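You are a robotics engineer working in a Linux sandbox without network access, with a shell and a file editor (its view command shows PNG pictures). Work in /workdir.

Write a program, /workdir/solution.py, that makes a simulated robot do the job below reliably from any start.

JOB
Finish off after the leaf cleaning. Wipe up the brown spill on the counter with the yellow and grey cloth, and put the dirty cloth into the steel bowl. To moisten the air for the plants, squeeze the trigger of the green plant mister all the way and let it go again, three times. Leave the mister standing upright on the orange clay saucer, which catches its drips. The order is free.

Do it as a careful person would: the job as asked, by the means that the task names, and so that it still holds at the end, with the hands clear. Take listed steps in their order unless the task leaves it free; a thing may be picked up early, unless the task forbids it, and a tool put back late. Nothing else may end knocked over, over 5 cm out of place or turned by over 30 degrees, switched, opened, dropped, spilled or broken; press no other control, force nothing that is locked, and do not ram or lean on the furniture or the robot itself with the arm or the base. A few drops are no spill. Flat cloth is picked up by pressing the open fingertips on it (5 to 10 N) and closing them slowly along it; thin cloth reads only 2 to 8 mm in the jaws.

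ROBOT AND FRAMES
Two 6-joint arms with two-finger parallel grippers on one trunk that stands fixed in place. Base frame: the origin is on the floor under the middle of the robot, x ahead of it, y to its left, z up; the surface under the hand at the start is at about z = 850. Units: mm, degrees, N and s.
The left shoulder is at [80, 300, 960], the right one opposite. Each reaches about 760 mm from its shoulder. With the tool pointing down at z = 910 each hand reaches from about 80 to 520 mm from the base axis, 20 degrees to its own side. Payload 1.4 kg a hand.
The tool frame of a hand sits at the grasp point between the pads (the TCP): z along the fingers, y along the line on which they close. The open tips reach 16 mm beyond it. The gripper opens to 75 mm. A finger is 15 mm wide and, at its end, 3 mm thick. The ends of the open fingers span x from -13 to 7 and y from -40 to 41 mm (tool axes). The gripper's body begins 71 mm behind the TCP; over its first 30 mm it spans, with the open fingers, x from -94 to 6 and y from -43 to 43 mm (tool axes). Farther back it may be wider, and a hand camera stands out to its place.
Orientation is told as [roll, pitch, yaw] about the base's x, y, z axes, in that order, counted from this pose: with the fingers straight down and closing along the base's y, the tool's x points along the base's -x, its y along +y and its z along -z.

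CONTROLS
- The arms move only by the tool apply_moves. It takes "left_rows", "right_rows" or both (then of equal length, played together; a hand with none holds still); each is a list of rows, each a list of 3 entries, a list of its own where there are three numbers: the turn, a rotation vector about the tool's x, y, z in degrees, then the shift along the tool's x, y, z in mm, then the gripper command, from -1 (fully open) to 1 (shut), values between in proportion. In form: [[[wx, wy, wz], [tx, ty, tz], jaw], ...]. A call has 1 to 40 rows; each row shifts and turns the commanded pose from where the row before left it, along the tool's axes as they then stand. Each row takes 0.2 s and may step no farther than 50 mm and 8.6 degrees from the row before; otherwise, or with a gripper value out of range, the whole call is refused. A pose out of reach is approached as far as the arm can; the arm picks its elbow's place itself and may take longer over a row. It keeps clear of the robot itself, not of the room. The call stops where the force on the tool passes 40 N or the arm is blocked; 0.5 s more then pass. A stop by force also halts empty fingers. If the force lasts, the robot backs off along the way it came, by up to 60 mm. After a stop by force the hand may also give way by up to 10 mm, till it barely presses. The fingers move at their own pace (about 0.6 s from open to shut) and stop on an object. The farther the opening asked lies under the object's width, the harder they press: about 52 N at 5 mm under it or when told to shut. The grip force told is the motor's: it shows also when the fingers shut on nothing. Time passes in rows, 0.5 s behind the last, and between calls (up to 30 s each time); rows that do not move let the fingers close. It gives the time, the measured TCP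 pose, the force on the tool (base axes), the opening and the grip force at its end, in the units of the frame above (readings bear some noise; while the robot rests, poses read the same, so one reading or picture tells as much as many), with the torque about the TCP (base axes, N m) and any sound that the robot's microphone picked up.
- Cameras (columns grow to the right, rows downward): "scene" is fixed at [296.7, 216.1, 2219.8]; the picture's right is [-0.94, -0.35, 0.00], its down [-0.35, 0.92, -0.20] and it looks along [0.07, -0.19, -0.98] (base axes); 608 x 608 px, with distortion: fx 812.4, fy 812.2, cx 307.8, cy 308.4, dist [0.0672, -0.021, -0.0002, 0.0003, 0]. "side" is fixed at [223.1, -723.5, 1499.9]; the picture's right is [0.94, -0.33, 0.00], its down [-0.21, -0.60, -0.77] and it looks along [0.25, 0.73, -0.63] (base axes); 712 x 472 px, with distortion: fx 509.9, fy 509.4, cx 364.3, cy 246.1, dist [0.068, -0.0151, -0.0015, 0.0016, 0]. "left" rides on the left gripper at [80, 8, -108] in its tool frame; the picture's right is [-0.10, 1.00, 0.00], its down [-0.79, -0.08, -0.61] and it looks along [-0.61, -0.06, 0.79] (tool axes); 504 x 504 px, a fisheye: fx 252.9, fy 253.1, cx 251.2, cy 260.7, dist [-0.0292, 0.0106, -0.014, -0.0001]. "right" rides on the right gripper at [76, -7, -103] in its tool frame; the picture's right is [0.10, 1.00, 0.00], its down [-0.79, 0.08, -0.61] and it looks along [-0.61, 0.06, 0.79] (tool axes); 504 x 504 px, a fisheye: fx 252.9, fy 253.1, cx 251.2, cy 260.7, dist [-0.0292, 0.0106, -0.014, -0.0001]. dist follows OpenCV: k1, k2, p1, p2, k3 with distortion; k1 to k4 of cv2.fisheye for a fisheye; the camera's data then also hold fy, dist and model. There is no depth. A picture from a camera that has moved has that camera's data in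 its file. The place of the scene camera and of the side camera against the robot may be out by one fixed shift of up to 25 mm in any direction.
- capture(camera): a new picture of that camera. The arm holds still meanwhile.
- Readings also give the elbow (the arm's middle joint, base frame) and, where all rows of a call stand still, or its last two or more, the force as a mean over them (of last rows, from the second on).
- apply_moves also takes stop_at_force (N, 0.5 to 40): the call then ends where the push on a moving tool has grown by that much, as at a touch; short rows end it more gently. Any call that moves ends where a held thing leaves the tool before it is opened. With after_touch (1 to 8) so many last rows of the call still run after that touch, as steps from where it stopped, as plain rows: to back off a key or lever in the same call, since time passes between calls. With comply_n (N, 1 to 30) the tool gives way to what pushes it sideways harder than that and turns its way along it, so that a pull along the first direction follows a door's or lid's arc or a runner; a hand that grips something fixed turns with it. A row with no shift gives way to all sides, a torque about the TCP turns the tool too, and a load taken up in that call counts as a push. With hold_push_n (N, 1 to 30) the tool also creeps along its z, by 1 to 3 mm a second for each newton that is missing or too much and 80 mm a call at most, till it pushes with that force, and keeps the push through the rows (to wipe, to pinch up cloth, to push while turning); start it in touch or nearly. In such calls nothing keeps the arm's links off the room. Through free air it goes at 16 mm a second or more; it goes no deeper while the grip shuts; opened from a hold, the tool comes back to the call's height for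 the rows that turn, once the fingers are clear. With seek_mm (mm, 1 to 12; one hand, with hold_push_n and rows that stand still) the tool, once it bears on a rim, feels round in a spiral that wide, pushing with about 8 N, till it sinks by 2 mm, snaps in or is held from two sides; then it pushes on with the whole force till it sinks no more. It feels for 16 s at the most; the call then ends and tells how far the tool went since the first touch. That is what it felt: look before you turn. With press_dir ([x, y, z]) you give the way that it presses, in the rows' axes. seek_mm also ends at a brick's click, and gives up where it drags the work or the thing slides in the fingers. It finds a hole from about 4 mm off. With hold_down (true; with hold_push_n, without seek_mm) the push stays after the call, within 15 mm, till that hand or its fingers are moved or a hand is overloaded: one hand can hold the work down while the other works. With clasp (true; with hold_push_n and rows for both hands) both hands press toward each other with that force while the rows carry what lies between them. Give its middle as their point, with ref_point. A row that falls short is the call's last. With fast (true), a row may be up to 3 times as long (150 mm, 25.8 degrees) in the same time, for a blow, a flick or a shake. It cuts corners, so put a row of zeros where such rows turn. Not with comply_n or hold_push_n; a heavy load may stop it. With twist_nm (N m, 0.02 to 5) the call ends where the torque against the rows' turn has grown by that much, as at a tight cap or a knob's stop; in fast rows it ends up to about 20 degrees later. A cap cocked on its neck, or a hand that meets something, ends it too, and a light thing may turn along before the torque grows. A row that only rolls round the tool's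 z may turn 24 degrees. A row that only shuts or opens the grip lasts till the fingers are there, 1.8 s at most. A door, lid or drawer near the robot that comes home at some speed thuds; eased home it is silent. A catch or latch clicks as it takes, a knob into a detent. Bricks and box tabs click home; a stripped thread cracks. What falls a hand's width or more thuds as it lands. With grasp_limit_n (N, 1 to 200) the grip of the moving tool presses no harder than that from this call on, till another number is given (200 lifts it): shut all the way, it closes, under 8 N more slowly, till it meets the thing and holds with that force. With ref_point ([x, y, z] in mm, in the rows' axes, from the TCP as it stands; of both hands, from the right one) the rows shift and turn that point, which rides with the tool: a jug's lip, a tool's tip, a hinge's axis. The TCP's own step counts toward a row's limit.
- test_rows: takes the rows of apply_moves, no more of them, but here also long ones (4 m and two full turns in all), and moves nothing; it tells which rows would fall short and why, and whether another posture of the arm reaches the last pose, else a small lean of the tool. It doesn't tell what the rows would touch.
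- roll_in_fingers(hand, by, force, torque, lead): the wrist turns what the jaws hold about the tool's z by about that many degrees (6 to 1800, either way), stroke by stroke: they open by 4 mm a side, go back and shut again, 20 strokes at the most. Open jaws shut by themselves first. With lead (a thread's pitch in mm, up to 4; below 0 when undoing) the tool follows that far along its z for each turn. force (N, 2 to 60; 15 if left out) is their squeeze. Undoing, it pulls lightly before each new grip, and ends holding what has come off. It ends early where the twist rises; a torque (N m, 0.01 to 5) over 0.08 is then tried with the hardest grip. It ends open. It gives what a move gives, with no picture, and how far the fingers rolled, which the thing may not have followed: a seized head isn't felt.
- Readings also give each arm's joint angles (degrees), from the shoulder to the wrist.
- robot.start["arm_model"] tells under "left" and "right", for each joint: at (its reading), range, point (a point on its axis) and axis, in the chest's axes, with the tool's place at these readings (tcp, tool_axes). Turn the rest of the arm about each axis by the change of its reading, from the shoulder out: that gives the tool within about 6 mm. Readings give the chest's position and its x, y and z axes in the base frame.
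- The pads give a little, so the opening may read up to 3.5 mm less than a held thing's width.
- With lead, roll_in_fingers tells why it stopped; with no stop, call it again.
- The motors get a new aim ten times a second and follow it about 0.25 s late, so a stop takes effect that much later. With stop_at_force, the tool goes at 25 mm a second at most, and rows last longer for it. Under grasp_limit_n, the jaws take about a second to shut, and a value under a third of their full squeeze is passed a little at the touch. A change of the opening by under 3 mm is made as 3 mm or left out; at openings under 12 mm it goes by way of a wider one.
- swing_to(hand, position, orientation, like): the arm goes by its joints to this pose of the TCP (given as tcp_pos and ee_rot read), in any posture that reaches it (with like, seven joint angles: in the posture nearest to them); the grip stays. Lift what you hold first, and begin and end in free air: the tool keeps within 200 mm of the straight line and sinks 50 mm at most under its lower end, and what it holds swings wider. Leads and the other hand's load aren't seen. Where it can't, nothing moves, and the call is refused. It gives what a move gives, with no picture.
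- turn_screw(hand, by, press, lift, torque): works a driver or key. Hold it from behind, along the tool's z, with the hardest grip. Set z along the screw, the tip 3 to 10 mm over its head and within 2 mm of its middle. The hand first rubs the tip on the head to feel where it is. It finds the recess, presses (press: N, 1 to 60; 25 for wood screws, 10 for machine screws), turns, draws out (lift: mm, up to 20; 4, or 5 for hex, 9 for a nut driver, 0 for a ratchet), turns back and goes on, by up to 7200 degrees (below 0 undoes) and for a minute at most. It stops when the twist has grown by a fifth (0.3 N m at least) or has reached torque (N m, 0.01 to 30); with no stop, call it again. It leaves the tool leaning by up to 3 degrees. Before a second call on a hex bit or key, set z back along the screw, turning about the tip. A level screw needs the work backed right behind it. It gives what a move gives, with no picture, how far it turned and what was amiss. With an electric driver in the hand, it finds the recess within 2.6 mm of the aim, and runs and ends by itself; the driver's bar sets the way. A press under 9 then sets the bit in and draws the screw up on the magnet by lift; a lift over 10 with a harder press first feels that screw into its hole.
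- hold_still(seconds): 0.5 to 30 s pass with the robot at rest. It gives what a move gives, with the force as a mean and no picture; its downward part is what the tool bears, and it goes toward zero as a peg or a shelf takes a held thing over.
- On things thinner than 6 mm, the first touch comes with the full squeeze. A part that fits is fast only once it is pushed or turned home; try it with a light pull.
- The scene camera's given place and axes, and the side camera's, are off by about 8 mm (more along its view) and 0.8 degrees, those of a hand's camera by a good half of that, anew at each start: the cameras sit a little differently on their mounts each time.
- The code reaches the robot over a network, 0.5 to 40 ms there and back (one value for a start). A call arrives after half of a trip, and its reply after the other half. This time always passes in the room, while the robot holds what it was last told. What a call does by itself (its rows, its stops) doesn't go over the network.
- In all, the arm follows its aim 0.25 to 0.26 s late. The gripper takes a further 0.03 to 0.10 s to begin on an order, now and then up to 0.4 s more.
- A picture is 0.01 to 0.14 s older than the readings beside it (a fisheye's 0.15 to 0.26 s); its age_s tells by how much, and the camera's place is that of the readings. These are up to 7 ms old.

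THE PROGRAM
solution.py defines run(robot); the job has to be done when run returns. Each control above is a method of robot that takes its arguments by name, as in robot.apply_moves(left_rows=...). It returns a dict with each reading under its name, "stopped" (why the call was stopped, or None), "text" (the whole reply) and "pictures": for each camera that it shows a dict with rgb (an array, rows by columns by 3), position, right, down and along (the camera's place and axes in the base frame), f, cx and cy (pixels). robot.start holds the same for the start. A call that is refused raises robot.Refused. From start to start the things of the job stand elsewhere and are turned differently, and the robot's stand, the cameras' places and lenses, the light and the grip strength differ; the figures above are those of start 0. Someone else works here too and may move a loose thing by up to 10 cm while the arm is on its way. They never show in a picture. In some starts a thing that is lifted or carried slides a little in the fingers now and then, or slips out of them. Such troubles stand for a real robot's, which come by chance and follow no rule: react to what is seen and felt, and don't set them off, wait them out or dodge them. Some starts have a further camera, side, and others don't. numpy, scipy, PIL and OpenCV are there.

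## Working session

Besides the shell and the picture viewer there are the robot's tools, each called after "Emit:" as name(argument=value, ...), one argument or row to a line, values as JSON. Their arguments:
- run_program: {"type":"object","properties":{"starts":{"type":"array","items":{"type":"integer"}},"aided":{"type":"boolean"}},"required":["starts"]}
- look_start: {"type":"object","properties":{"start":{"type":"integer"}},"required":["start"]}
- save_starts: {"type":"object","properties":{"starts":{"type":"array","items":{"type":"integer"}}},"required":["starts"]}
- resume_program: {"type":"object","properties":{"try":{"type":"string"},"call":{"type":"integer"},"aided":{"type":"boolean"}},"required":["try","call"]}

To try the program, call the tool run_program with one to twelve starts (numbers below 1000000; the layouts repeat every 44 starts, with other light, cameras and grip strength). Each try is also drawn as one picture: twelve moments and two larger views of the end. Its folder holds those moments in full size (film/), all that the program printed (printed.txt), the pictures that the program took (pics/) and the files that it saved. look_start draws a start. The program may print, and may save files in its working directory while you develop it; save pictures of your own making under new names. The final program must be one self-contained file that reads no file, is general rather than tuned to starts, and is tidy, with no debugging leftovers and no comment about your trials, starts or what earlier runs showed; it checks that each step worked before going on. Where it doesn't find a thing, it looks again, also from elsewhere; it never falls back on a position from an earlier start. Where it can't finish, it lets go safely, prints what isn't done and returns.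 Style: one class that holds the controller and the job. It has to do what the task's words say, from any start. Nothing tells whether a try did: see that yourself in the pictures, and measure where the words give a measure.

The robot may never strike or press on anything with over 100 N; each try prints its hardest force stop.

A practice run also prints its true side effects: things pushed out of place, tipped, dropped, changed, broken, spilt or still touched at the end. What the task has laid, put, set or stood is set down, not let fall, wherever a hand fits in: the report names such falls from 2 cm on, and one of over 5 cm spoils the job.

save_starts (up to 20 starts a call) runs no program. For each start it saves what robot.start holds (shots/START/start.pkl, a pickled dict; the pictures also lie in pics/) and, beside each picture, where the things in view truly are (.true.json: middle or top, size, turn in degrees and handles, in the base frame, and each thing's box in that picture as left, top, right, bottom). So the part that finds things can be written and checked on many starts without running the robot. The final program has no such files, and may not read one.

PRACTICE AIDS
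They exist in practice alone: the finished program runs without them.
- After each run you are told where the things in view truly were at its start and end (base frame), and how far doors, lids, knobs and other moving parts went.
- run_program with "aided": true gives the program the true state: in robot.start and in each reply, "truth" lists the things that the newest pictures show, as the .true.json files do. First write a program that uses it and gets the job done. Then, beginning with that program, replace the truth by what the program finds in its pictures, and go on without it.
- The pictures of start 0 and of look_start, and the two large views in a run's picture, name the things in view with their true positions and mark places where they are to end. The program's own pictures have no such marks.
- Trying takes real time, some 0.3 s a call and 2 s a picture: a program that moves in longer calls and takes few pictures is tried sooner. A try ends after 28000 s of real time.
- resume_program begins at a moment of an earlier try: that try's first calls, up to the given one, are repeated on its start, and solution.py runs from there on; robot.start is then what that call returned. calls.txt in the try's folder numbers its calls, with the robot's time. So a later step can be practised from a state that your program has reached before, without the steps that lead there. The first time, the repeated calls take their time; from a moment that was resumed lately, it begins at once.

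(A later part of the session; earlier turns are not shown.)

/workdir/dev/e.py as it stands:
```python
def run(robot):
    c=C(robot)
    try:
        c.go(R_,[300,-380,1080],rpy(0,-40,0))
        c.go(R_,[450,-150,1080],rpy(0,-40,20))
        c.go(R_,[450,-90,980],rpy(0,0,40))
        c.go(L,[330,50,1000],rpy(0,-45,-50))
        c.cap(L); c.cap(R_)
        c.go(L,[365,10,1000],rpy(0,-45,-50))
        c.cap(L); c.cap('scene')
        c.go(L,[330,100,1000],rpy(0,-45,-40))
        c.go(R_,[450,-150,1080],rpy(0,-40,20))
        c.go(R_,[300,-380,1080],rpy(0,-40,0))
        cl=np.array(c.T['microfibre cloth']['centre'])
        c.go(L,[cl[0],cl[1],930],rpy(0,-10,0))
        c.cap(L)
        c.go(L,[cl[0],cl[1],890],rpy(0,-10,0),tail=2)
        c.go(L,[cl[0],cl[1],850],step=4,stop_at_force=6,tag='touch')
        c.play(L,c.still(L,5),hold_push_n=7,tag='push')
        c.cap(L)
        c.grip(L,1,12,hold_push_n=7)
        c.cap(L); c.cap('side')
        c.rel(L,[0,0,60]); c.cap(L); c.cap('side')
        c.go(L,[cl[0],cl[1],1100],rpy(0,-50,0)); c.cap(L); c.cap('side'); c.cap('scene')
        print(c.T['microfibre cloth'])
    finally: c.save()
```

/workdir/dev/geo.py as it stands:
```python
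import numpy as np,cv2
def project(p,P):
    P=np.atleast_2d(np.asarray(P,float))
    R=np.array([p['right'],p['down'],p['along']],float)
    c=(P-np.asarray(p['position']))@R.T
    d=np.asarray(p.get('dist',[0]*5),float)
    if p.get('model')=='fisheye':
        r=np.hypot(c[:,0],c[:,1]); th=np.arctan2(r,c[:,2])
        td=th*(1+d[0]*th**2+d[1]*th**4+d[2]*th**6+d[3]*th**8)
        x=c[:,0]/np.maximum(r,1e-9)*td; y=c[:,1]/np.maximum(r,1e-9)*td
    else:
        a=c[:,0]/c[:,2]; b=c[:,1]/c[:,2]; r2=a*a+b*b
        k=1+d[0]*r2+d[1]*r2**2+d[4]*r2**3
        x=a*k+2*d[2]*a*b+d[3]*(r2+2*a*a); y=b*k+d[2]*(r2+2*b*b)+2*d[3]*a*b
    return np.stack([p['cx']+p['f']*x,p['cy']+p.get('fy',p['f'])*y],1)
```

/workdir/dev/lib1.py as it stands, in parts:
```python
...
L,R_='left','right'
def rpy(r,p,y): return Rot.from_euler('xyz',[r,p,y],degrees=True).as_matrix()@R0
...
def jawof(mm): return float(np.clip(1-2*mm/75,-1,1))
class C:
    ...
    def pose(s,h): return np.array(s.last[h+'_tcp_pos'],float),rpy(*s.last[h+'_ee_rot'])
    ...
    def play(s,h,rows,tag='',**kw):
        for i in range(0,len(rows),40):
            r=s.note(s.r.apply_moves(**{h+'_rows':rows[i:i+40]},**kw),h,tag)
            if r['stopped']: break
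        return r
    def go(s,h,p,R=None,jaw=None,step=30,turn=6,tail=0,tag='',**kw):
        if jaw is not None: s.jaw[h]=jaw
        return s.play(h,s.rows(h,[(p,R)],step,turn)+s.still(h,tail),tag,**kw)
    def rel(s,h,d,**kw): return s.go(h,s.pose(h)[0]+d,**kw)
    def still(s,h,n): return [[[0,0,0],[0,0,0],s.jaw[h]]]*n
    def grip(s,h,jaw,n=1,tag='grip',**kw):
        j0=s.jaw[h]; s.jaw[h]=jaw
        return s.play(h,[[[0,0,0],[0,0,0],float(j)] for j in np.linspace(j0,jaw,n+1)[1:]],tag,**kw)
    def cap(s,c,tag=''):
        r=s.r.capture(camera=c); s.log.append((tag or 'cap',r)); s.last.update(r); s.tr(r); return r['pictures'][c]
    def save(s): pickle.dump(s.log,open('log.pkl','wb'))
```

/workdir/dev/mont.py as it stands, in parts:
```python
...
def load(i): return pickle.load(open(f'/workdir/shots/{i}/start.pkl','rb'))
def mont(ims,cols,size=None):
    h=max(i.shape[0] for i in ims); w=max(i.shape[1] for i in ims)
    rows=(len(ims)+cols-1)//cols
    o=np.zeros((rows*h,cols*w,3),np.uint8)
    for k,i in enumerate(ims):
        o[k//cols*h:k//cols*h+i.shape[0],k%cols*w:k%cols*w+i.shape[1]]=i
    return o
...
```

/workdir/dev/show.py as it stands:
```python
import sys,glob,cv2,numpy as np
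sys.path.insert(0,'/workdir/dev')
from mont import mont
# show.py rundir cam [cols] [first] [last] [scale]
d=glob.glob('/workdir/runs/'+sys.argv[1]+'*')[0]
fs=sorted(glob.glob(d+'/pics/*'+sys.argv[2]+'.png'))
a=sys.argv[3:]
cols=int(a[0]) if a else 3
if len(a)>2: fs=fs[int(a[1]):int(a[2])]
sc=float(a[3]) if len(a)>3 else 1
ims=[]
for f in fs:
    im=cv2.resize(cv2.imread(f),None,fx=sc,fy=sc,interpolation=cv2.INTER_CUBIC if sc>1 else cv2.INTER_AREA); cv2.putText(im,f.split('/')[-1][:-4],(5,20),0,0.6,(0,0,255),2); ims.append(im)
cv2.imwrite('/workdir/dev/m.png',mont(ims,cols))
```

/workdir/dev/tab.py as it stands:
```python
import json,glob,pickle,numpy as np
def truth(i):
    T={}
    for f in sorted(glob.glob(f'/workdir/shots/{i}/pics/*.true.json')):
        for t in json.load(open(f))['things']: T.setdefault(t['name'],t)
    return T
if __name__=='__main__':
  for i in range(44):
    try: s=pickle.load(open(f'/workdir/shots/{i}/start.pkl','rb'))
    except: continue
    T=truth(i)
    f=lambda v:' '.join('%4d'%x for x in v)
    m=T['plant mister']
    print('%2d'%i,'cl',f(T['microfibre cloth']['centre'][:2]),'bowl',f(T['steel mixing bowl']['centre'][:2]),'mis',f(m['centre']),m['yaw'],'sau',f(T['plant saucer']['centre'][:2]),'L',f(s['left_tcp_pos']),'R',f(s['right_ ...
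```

View /workdir/dev/m.png

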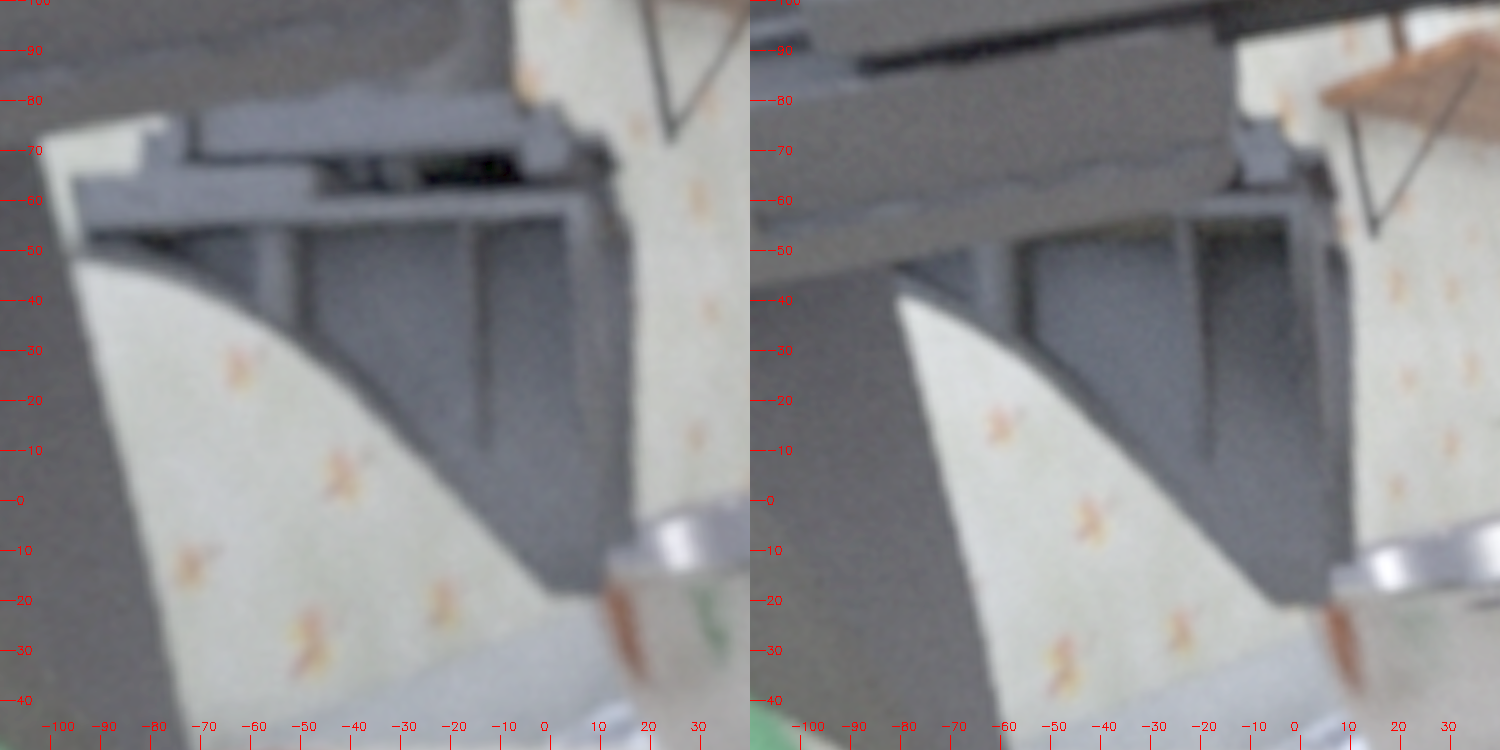

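```bash
cd /workdir
python3 - <<'E'
import sys; sys.path.insert(0,'dev')
from mont import *; from geo import *; from tab import truth
ims=[]
for i in [0,6,13,16,20,28,35,38]:
    s=load(i); p=s['pictures']['scene']; T=truth(i)
    yy,xx=np.meshgrid(np.arange(400,-480,-2.),np.arange(940,240,-2.))
    u=project(p,np.c_[xx.ravel(),yy.ravel(),np.full(xx.size,850)]).reshape(*xx.shape,2).astype(np.float32)
    im=cv2.remap(p['rgb'][:,:,::-1],u[...,0],u[...,1],cv2.INTER_CUBIC)
    f=lambda c:(int((400-c[1])/2),int((940-c[0])/2))
    for n,r in (('plant saucer',75),('steel mixing bowl',130),('plant mister',33)):
        cv2.circle(im,f(T[n]['centre']),r//2,(255,0,255))
    for c in T['microfibre cloth']['own_corners']: cv2.circle(im,f(c),3,(0,0,255))
    cv2.putText(im,str(i),(5,25),0,0.7,(0,0,255),2); ims.append(im)
    print(i,s['left_ee_rot'],s['right_ee_rot'])
cv2.imwrite('dev/m.png',mont(ims,4))
E
```

```text
0 [0.3, 0.0, 0.0] [-0.3, -0.1, -0.1]
6 [-0.3, -0.1, 0.0] [0.0, 0.8, -0.4]
13 [0.4, -0.2, -0.5] [-0.6, 0.1, -0.3]
16 [0.3, 0.0, 0.1] [-0.1, 0.2, 0.1]
20 [0.4, -0.2, 0.0] [-0.5, -0.3, 0.4]
28 [0.4, -0.1, -0.5] [0.2, -0.2, -0.3]
35 [0.3, -0.3, -0.5] [0.4, 0.6, 0.5]
38 [0.3, -0.2, -0.1] [-0.3, -0.2, 0.4]
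```

View /workdir/dev/m.png

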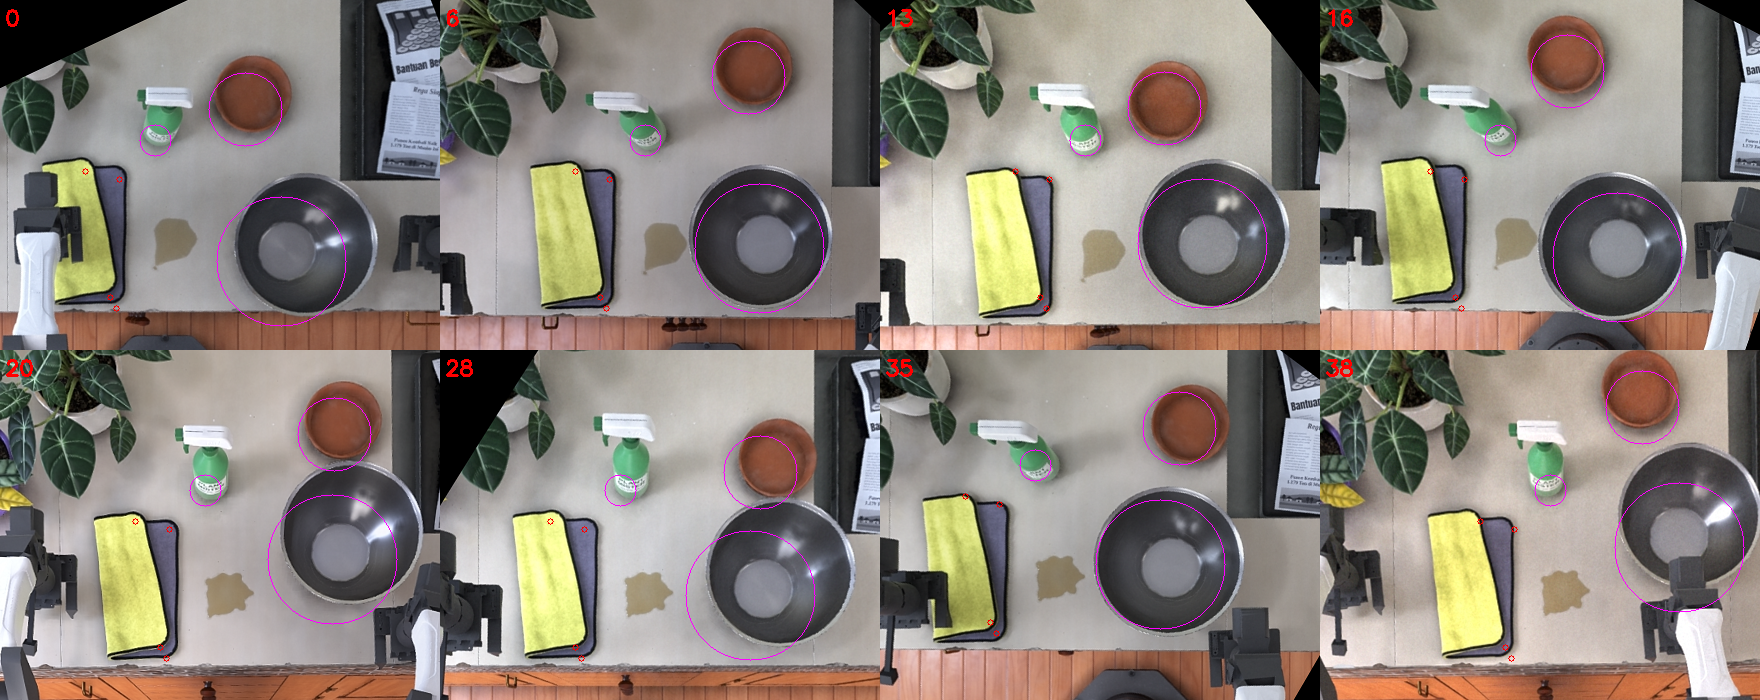

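```bash
cd /workdir; cat > dev/e.py <<'E'
def run(robot):
    c=C(robot)
    try:
        c.rel(L,[0,0,50]); 
        Rw=rpy(0,-10,0)
        c.go(L,[445,245,920],Rw)
        c.go(L,[445,245,890],Rw,tail=2)
        c.go(L,[445,245,850],step=4,stop_at_force=6,tag='touch')
        c.play(L,c.still(L,5),hold_push_n=7,tag='push')
        c.grip(L,1,12,hold_push_n=7)
        z=c.pose(L)[0][2]
        c.rel(L,[0,0,30]); c.go(L,[445,245,z+12],Rw)
        c.go(L,[445,60,z+12],Rw,step=15,tag='over'); c.cap(L); c.cap('scene')
        c.go(L,[445,245,z+12],Rw,step=15,tag='back'); c.cap(L); c.cap('scene')
        c.go(L,[445,245,850],step=4,stop_at_force=6,tag='touch')
        z=c.pose(L)[0][2]
        c.go(L,[445,40,z],Rw,step=10,hold_push_n=5,tag='wipe'); c.cap(L); c.cap('scene')
        c.rel(L,[0,0,30])
        c.go(L,[445,245,z+15],Rw,step=15,tag='back'); c.cap(L); c.cap('scene')
    finally: c.save()
E
cat dev/lib1.py dev/e.py > solution.py
cat > dev/all.py <<'E'
import cv2,glob,sys
sys.path.insert(0,'/workdir/dev'); from mont import mont
# all.py run [cols] [size] [filter-regex]
import re
fs=sorted(glob.glob('/workdir/runs/'+sys.argv[1]+'*/pics/*.png'))
a=sys.argv[2:]; cols=int(a[0]) if a else 4; S=int(a[1]) if len(a)>1 else 440; rx=a[2] if len(a)>2 else '.'
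ims=[]
for f in fs:
    n=f.split('/')[-1][:-4]
    if n.startswith('000') or not re.search(rx,n): continue
    im=cv2.imread(f); s=S/im.shape[0]; im=cv2.resize(im,None,fx=s,fy=s,interpolation=cv2.INTER_AREA); x=(im.shape[1]-S)//2; im=im[:,x:x+S].copy()
    cv2.putText(im,n,(5,20),0,0.6,(0,0,255),2); ims.append(im)
cv2.imwrite('/workdir/dev/m.png',mont(ims,cols))
E
```

```text
(no output)
```

Emit:
run_program(
  starts=[0],
)

```text
start 0: the program ran to its end; ended at 35 s after 22 calls; force stops 0; side effects: cloth is still touched; picture: runs/006_start0/film.png
truly, at the start (base frame, mm): microfibre cloth middle [457.0, 240.0, 856.0], its own corners [[582.0, 162.0, 853.0], [598.0, 229.0, 858.0], [346.0, 179.0, 859.0], [323.0, 167.0, 854.0]], 57% lying open; steel mixing bowl middle [418.0, -163.0, 912.0], turned -82.0 degrees; trigger of the mister middle [660.0, 129.0, 1030.0], turned to -0.0 degrees (shut 0.0, open 20.0); plant mister middle [660.0, 90.0, 931.0], turned -90.0 degrees; plant saucer middle [722.0, -90.0, 864.0], turned 154.0 degrees; wilted leaf middle [608.0, 470.0, 975.0], turned -90.0 degrees; mid-height leaf at the front of the middle plant middle [543.0, 501.0, 1011.0], turned to 0.0 degrees (shut 0.0, open 55.0); long leaf of the back plant middle [630.0, 330.0, 1054.0], turned to 0.4 degrees (shut 0.0, open 55.0); mid-height leaf at the front right of the middle p middle [624.0, 460.0, 1004.0], turned to 0.3 degrees (shut 0.0, open 55.0); largest low leaf at the front of the middle plant middle [560.0, 536.0, 988.0], turned to 0.0 degrees (shut 0.0, open 55.0); front sheet of newspaper middle [665.0, -523.0, 791.0], its own corners [[590.0, -375.0, 775.0], [562.0, -653.0, 771.0], [743.0, -671.0, 798.0], [771.0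, -393.0, 801.0]], 100% lying open; stalk of the mid-height leaf at the front of the m middle [595.0, 529.0, 1003.0], turned to 0.1 degrees (shut 0.0, open -45.0); stalk of the largest low leaf at the front of the  middle [602.0, 538.0, 979.0], turned to 0.0 degrees (shut 0.0, open -45.0); stalk of the mid-height leaf at the front right of middle [635.0, 501.0, 989.0], turned to 0.0 degrees (shut 0.0, open -45.0); smallest low leaf at the front of the middle plant middle [621.0, 520.0, 984.0], turned to 0.0 degrees (shut 0.0, open 55.0); low leaf at the front right of the back plant middle [720.0, 258.0, 923.0], turned to 0.0 degrees (shut 0.0, open 55.0)
truly, at the end (base frame, mm): microfibre cloth middle [451.0, 220.0, 862.0], its own corners [[547.0, 136.0, 853.0], [578.0, 196.0, 857.0], [376.0, 154.0, 858.0], [364.0, 130.0, 854.0]], 44% lying open; steel mixing bowl middle [418.0, -163.0, 912.0], turned -82.0 degrees; trigger of the mister middle [660.0, 129.0, 1030.0], turned to -0.0 degrees (shut 0.0, open 20.0); plant mister middle [660.0, 90.0, 931.0], turned -90.0 degrees; plant saucer middle [722.0, -90.0, 864.0], turned 154.0 degrees; long leaf of the back plant middle [630.0, 330.0, 1054.0], turned to 0.4 degrees (shut 0.0, open 55.0); low leaf at the front right of the back plant middle [720.0, 258.0, 923.0], turned to 0.0 degrees (shut 0.0, open 55.0); wilted leaf middle [608.0, 470.0, 975.0], turned -90.0 degrees; spray head of the mister middle [660.0, 99.0, 966.0], turned -90.0 degrees; mid-height leaf at the front of the middle plant middle [543.0, 501.0, 1011.0], turned to 0.0 degrees (shut 0.0, open 55.0); mid-height leaf at the front right of the middle p middle [624.0, 460.0, 1004.0], turned to 0.3 degrees (shut 0.0, open 55.0); low leaf at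 the front of the back plant middle [718.0, 370.0, 951.0], turned to 0.0 degrees (shut 0.0, open 55.0); front sheet of newspaper middle [665.0, -523.0, 791.0], its own corners [[590.0, -375.0, 775.0], [562.0, -653.0, 771.0], [743.0, -671.0, 798.0], [771.0, -393.0, 801.0]], 100% lying open; larger mid-height leaf at the front left of the ba middle [672.0, 420.0, 1028.0], turned to 0.1 degrees (shut 0.0, open 55.0); stalk of the low leaf at the front right of the ba middle [758.0, 280.0, 977.0], turned to -0.0 degrees (shut 0.0, open -45.0); stalk of the long leaf of the back plant middle [722.0, 337.0, 1033.0], turned to 0.1 degrees (shut 0.0, open -45.0)
truly, parts that move: trigger of the mister turns from 0 (shut) to 20 (open) degrees: -0 at the start, -0 to -0 on the way, -0 at the end; mid-height leaf at the front of the middle plant turns from 0 (shut) to 55 (open) degrees: 0 at the start, 0 to 0 on the way, 0 at the end; long leaf of the back plant turns from 0 (shut) to 55 (open) degrees: 0.4 at the start, 0.4 to 0.4 on the way, 0.4 at the end; mid-height leaf at the front right of the middle p turns from 0 (shut) to 55 (open) degrees: 0.3 at the start, 0.3 to 0.3 on the way, 0.3 at the end; largest low leaf at the front of the middle plant turns from 0 (shut) to 55 (open) degrees: 0 at the start, 0 to 0 on the way, 0 at the end; stalk of the mid-height leaf at the front of the m turns from 0 (shut) to -45 (open) degrees: 0.1 at the start, 0.1 to 0.1 on the way, 0.1 at the end; stalk of the largest low leaf at the front of the  turns from 0 (shut) to -45 (open) degrees: 0 at the start, 0 to 0 on the way, 0 at the end; stalk of the mid-height leaf at the front right of turns from 0 (shut) to -45 (open) degrees: 0 at the start, 0 to 0 on the way, 0 at the end
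1  l t 0.9 p [392.3 302.6 931.3] rot [0.3, 0.7, 0.0] F [-1.4, 1.1, -2.3] op 75.0 0.1 
2  l t 2.1 p [446.4 245.1 926.2] rot [-0.2, -10.2, -0.2] F [-8.5, 1.9, -2.3] op 75.0 0.0 
3  l t 3.4 p [451.6 244.6 894.3] rot [0.1, -10.9, 0.1] F [0.3, 0.5, 0.8] op 75.0 0.1 
4 touch l t 5.8 p [447.1 244.9 874.6] rot [0.1, -11.3, 0.2] F [-4.7, 1.1, -0.2] op 75.0 0.1 ["stopped in row 9 (left hand): the force on the tool changed by as much as was asked; the commanded pose now lies on the row's line, as far along as the tool got"]
5 push l t 7.3 p [448.  244.7 871.5] rot [0.3, -11.2, 0.1] F [-2.0, 1.0, 5.7] op 75.0 0.1 
6 grip l t 17.2 p [458.8 243.3 869.3] rot [-0.1, -13.4, 0.3] F [-3.6, 0.7, 10.4] op 8.8 37.8 
7  l t 17.9 p [451.9 244.1 877.4] rot [0.2, -11.3, 0.2] F [-4.6, 0.7, -1.2] op 8.7 36.6 
8  l t 18.6 p [446.4 245.7 878.1] rot [0.2, -10.0, 0.1] F [-1.6, 0.6, -0.4] op 8.7 37.3 
9 over l t 21.8 p [443.1  62.9 884.4] rot [0.2, -9.4, -0.2] F [-7.6, 5.0, -2.6] op 8.7 36.3 
12 back l t 25.0 p [446.8 237.8 875.3] rot [-0.6, -9.5, 0.2] F [6.8, -2.7, 1.3] op 8.7 36.6 
15 touch l t 26.4 p [446.9 237.9 872.8] rot [-0.9, -9.8, 0.3] F [0.6, -0.8, 1.3] op 8.7 36.7 ["stopped in row 4 (left hand): the force on the tool changed by as much as was asked; the commanded pose now lies on the row's line, as far along as the tool got"]
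16 wipe l t 31.0 p [461.4  50.6 872.7] rot [0.5, -13.6, 0.1] F [-7.5, 8.3, 6.3] op 8.7 36.7 
19  l t 31.8 p [454.8  46.8 877.9] rot [0.9, -10.8, -0.3] F [-8.5, 6.4, -1.7] op 8.7 36.7 
20 back l t 35.1 p [442.  238.  879.7] rot [-0.3, -8.8, 0.3] F [7.8, -2.8, 0.3] op 8.7 36.3
```

```bash
cd /workdir; ls runs; python3 dev/all.py $(ls runs | tail -1) 4 440
```

```text
004_start0
005_start15
006_start0
```

View /workdir/dev/m.png

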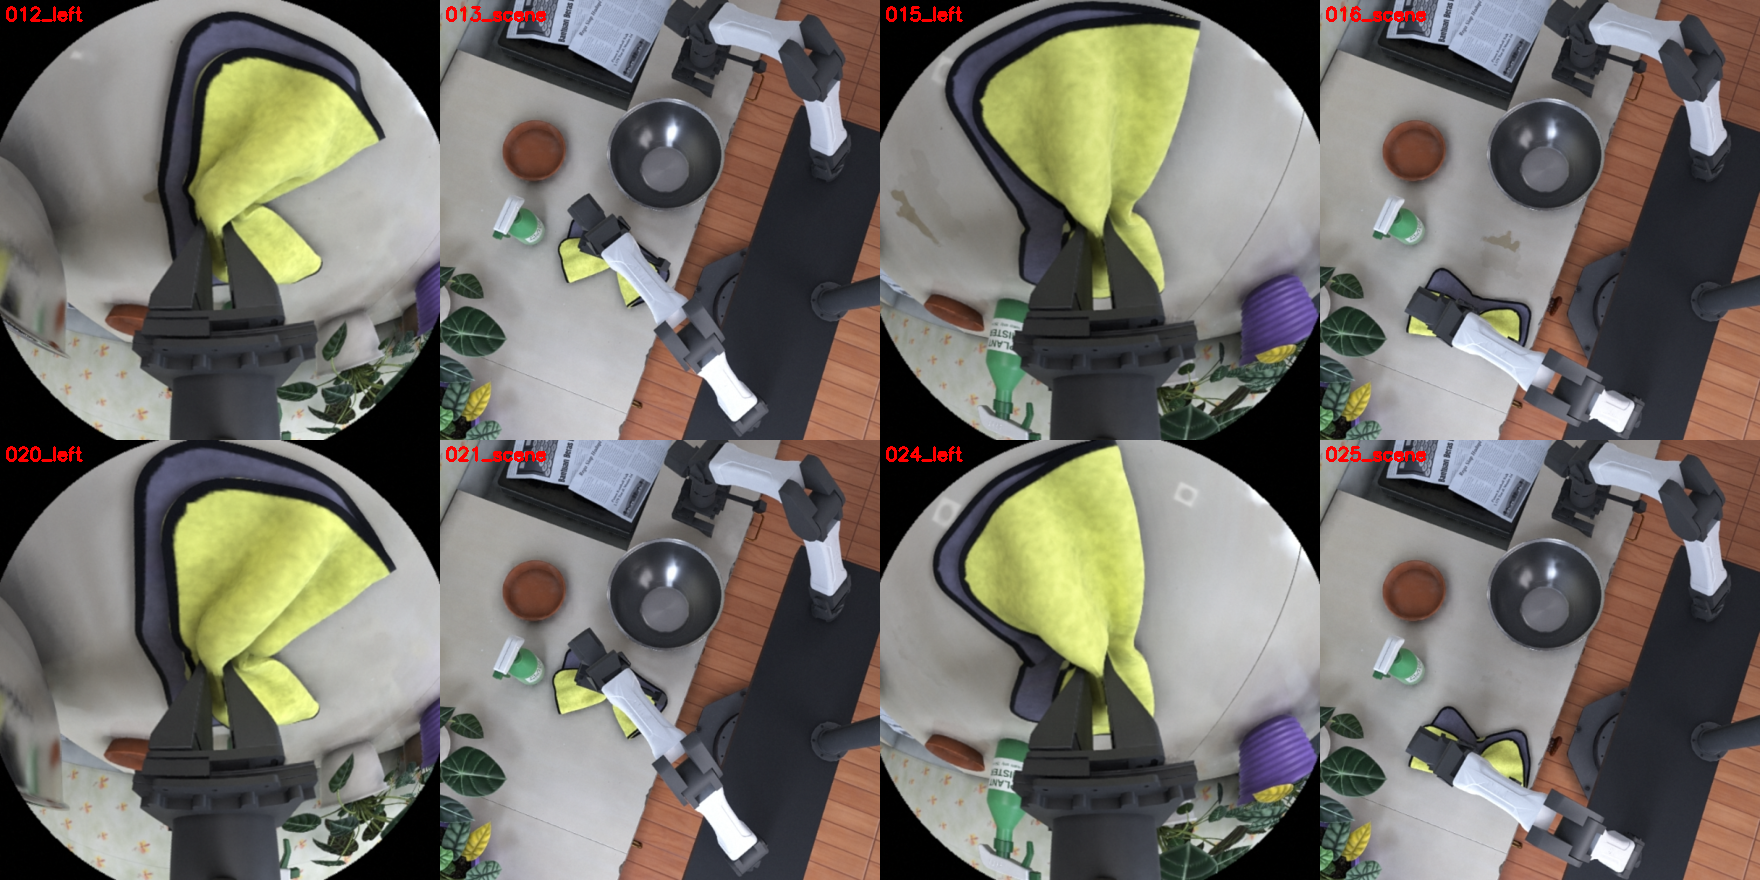

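```bash
cd /workdir
cat > dev/e.py <<'E'
def run(robot):
    c=C(robot)
    def fine(h,p,R,tol=1.5,n=4,**kw):
        c.go(h,p,R,**kw)
        for i in range(n):
            if np.linalg.norm(c.pose(h)[0]-p)<tol: break
            c.go(h,p,R,tag='corr')
    try:
        m=np.array(c.T['plant mister']['centre']); m[2]=850
        s=np.array(c.T['plant saucer']['centre']); s[2]=850
        c.rel(L,[0,0,80]); c.rel(R_,[0,0,110])
        c.go(R_,[330,-400,1080],rpy(0,-60,0))
        Rh=rpy(0,-95,0)
        c.go(L,[450,200,1050],rpy(0,-60,0))
        fine(L,m+[-60,15,152],Rh); c.cap(L)
        fine(L,m+[-5,15,152],Rh,step=8); c.cap(L); c.cap('side')
        for k in range(3):
            c.grip(L,jawof(35),4); c.play(L,c.still(L,3)); c.cap(L); print(c.T['trigger of the mister']['now'],c.T['plant mister'])
            c.grip(L,-1,3); c.play(L,c.still(L,2)); 
            c.cap(L); print(c.T['trigger of the mister']['now'],c.T['plant mister']['centre'],c.T['plant mister']['yaw'])
        c.go(L,m+[-80,15,152],Rh,step=10)
        c.go(L,[380,280,1050],rpy(0,-60,0))
        yaw=12; Rh=rpy(0,-92,yaw); f=Rh[:,2]
        m[:2]=c.T['plant mister']['centre'][:2]
        c.go(R_,[500,-100,1130],Rh)
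        c.go(R_,m+[0,0,270]-70*f,Rh,jaw=jawof(50))
        fine(R_,m+[0,0,152]-70*f,Rh); c.cap(R_)
        fine(R_,m+[0,0,152]-5*f,Rh,step=8); c.cap(R_); c.cap('side')
        c.grip(R_,1,3); c.play(R_,c.still(R_,3)); c.cap(R_)
        fine(R_,m+[0,0,200]-5*f,Rh,step=10,tol=4); c.cap(R_); print(c.T['plant mister'],c.T['trigger of the mister']['now'])
        fine(R_,s+[0,0,200]-5*f,Rh,step=15,tol=3); c.cap(R_); c.cap('scene'); c.cap('side'); print(c.T['plant mister'])
        for k in range(7): c.rel(R_,[0,0,-8],step=4,tail=2,tag='down')
        c.cap(R_); print(c.T['plant mister'])
        c.grip(R_,jawof(50),4); c.cap(R_); print(c.T['plant mister'])
    finally: c.save()
E
cat dev/lib1.py dev/e.py > solution.py
```

```text
(no output)
```

Emit:
run_program(
  starts=[0],
  aided=true,
)

```text
start 0: the program ran to its end; ended at 73 s after 70 calls; force stops 0; side effects: mister/cap is still touched; mister trigger is still touched; picture: runs/007_start0/film.png
truly, at the start (base frame, mm): microfibre cloth middle [457.0, 240.0, 856.0], its own corners [[582.0, 162.0, 853.0], [598.0, 229.0, 858.0], [346.0, 179.0, 859.0], [323.0, 167.0, 854.0]], 57% lying open; steel mixing bowl middle [418.0, -163.0, 912.0], turned -82.0 degrees; trigger of the mister middle [660.0, 129.0, 1030.0], turned to -0.0 degrees (shut 0.0, open 20.0); plant mister middle [660.0, 90.0, 931.0], turned -90.0 degrees; plant saucer middle [722.0, -90.0, 864.0], turned 154.0 degrees; wilted leaf middle [608.0, 470.0, 975.0], turned -90.0 degrees; mid-height leaf at the front of the middle plant middle [543.0, 501.0, 1011.0], turned to 0.0 degrees (shut 0.0, open 55.0); long leaf of the back plant middle [630.0, 330.0, 1054.0], turned to 0.4 degrees (shut 0.0, open 55.0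); mid-height leaf at the front right of the middle p middle [624.0, 460.0, 1004.0], turned to 0.3 degrees (shut 0.0, open 55.0); largest low leaf at the front of the middle plant middle [560.0, 536.0, 988.0], turned to 0.0 degrees (shut 0.0, open 55.0); front sheet of newspaper middle [665.0, -523.0, 791.0], its own corners [[590.0, -375.0, 775.0], [562.0, -653.0, 771.0], [743.0, -671.0, 798.0], [771.0, -393.0, 801.0]], 100% lying open; stalk of the mid-height leaf at the front of the m middle [595.0, 529.0, 1003.0], turned to 0.1 degrees (shut 0.0, open -45.0); stalk of the largest low leaf at the front of the  middle [602.0, 538.0, 979.0], turned to 0.0 degrees (shut 0.0, open -45.0); stalk of the mid-height leaf at the front right of middle [635.0, 501.0, 989.0], turned to 0.0 degrees (shut 0.0, open -45.0); smallest low leaf at the front of the middle plant middle [621.0, 520.0, 984.0], turned to 0.0 degrees (shut 0.0, open 55.0); low leaf at the front right of the back plant middle [720.0, 258.0, 923.0], turned to 0.0 degrees (shut 0.0, open 55.0)
truly, at the end (base frame, mm): microfibre cloth middle [457.0, 240.0, 856.0], its own corners [[582.0, 162.0, 853.0], [598.0, 229.0, 858.0], [346.0, 179.0, 859.0], [323.0, 167.0, 854.0]], 57% lying open; steel mixing bowl middle [418.0, -163.0, 912.0], turned -82.0 degrees; trigger of the mister middle [725.0, -54.0, 1036.0], turned to -0.0 degrees (shut 0.0, open 20.0); plant mister middle [721.0, -106.0, 942.0], turned -84.0 degrees; plant saucer middle [725.0, -104.0, 864.0], turned 153.0 degrees; spray head of the mister middle [723.0, -92.0, 976.0], turned -84.0 degrees; long leaf of the back plant middle [630.0, 330.0, 1054.0], turned to 0.4 degrees (shut 0.0, open 55.0); mid-height leaf at the front of the middle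 plant middle [543.0, 501.0, 1011.0], turned to 0.0 degrees (shut 0.0, open 55.0); wilted leaf middle [608.0, 470.0, 975.0], turned -90.0 degrees; mid-height leaf at the front right of the middle p middle [624.0, 460.0, 1004.0], turned to 0.3 degrees (shut 0.0, open 55.0); largest low leaf at the front of the middle plant middle [560.0, 536.0, 988.0], turned to 0.0 degrees (shut 0.0, open 55.0); larger mid-height leaf at the front left of the ba middle [672.0, 420.0, 1028.0], turned to 0.1 degrees (shut 0.0, open 55.0); larger mid-height leaf at the right of the back pl middle [856.0, 214.0, 1005.0], turned to 0.5 degrees (shut 0.0, open 55.0); stalk of the mid-height leaf at the front of the m middle [595.0, 529.0, 1003.0], turned to 0.1 degrees (shut 0.0, open -45.0); high leaf at the front right of the middle plant middle [635.0, 505.0, 1031.0], turned to 0.0 degrees (shut 0.0, open 55.0); smallest low leaf at the front of the middle plant middle [621.0, 520.0, 984.0], turned to 0.0 degrees (shut 0.0, open 55.0)
truly, parts that move: trigger of the mister turns from 0 (shut) to 20 (open) degrees: -0 at the start, -0 to 20 on the way, -0 at the end; mid-height leaf at the front of the middle plant turns from 0 (shut) to 55 (open) degrees: 0 at the start, 0 to 0 on the way, 0 at the end; long leaf of the back plant turns from 0 (shut) to 55 (open) degrees: 0.4 at the start, 0.4 to 0.4 on the way, 0.4 at the end; mid-height leaf at the front right of the middle p turns from 0 (shut) to 55 (open) degrees: 0.3 at the start, 0.3 to 0.3 on the way, 0.3 at the end; largest low leaf at the front of the middle plant turns from 0 (shut) to 55 (open) degrees: 0 at the start, 0 to 0 on the way, 0 at the end; stalk of the mid-height leaf at the front of the m turns from 0 (shut)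 to -45 (open) degrees: 0.1 at the start, 0.1 to 0.1 on the way, 0.1 at the end; stalk of the largest low leaf at the front of the  turns from 0 (shut) to -45 (open) degrees: 0 at the start, 0 to 0 on the way, 0 at the end; stalk of the mid-height leaf at the front right of turns from 0 (shut) to -45 (open) degrees: 0 at the start, 0 to 0 on the way, 0 at the end
56.3  134.5 1000.3] rot [176.5, -88.0, -164.6] F [-1.4, -1.2, 1.2] op 50.0 0.0 
46 grip r t 50.8 p [ 657.   135.1 1002.6] rot [175.2, -87.1, -162.9] F [1.2, 1.6, 0.6] op 27.5 51.3 
47  r t 51.9 p [ 657.   135.  1002.6] rot [175.3, -87.1, -162.9] F [1.3, 1.0, 0.0] op 27.5 51.2 
49  r t 53.4 p [ 656.3  133.9 1007.1] rot [-43.0, -84.9, 55.2] F [-10.9, -10.7, -4.3] op 27.5 51.4 
50 corr r t 54.3 p [ 657.9  133.7 1018.3] rot [-57.4, -87.8, 69.0] F [9.1, 7.9, -3.4] op 27.9 51.9 
51 corr r t 55.3 p [ 654.9  132.6 1058. ] rot [168.0, -87.2, -156.1] F [6.6, 5.7, -3.7] op 27.9 51.9 
52 corr r t 56.1 p [ 654.   133.9 1066.8] rot [168.2, -86.7, -156.4] F [-12.3, -11.7, -3.6] op 27.9 52.7 
53 corr r t 56.8 p [ 656.   135.6 1054.9] rot [175.1, -87.4, -163.1] F [-7.5, -7.2, -3.1] op 27.9 52.4 
{'name': 'plant mister', 'centre': [674.0, 140.0, 982.0], 'size': [66.0, 66.0, 162.0], 'yaw': -91.0, 'tilt': 8, 'foot_top_z': [896.0, 1068.0]} -0.0
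55  r t 60.6 p [ 718.9  -92.5 1029.1] rot [106.4, -86.8, -94.1] F [6.0, -0.5, -3.0] op 27.9 52.0 
56 corr r t 61.3 p [ 714.5  -89.1 1031. ] rot [-68.9, -89.1, 81.0] F [-0.2, -0.9, -6.0] op 27.9 51.7 
57 corr r t 62.0 p [ 715.5  -89.6 1048.8] rot [-159.8, -88.4, 171.8] F [-3.5, -1.1, -5.6] op 27.7 51.9 
{'name': 'plant mister', 'centre': [730.0, -87.0, 978.0], 'size': [66.0, 66.0, 162.0], 'yaw': -91.0, 'tilt': 7, 'foot_top_z': [892.0, 1063.0]}
61 down r t 63.4 p [ 716.2  -90.6 1052. ] rot [-168.4, -87.7, -179.8] F [1.4, 1.3, -3.3] op 27.7 52.1 
62 down r t 64.7 p [ 716.9  -90.6 1055.5] rot [-174.8, -86.6, -173.4] F [4.1, 1.6, -2.3] op 27.7 51.8 
63 down r t 66.1 p [ 717.1  -90.3 1054.9] rot [-176.8, -86.0, -171.4] F [-0.9, 0.0, -0.3] op 27.7 51.6 
64 down r t 67.4 p [ 717.7  -89.8 1046.7] rot [-176.7, -86.0, -171.5] F [0.4, -0.4, -0.3] op 27.7 52.4 
65 down r t 68.7 p [ 717.1  -88.9 1037.8] rot [-176.5, -86.1, -171.6] F [0.3, 0.2, -0.3] op 27.7 51.9 
66 down r t 70.0 p [ 717.7  -88.9 1030.5] rot [-176.5, -86.1, -171.6] F [-0.4, -0.8, -0.7] op 27.7 51.6 
67 down r t 71.3 p [ 719.2  -88.4 1023.4] rot [-176.7, -86.0, -171.4] F [0.3, -0.6, -1.8] op 27.7 51.5 
{'name': 'plant mister', 'centre': [736.0, -85.0, 954.0], 'size': [66.0, 66.0, 162.0], 'yaw': -91.0, 'tilt': 9, 'foot_top_z': [868.0, 1041.0]}
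69 grip r t 72.7 p [ 719.6  -88.6 1027.8] rot [175.5, -84.9, -163.8] F [-0.8, 0.0, -0.9] op 49.6 0.1 
{'name': 'plant mister', 'centre': [721.0, -106.0, 942.0], 'size': [66.0, 66.0, 162.0], 'yaw': -84.0, 'tilt': 8, 'foot_top_z': [856.0, 1029.0]}
```

```bash
cd /workdir; python3 dev/all.py $(ls runs | tail -1) 5 360
```

```text
(no output)
```

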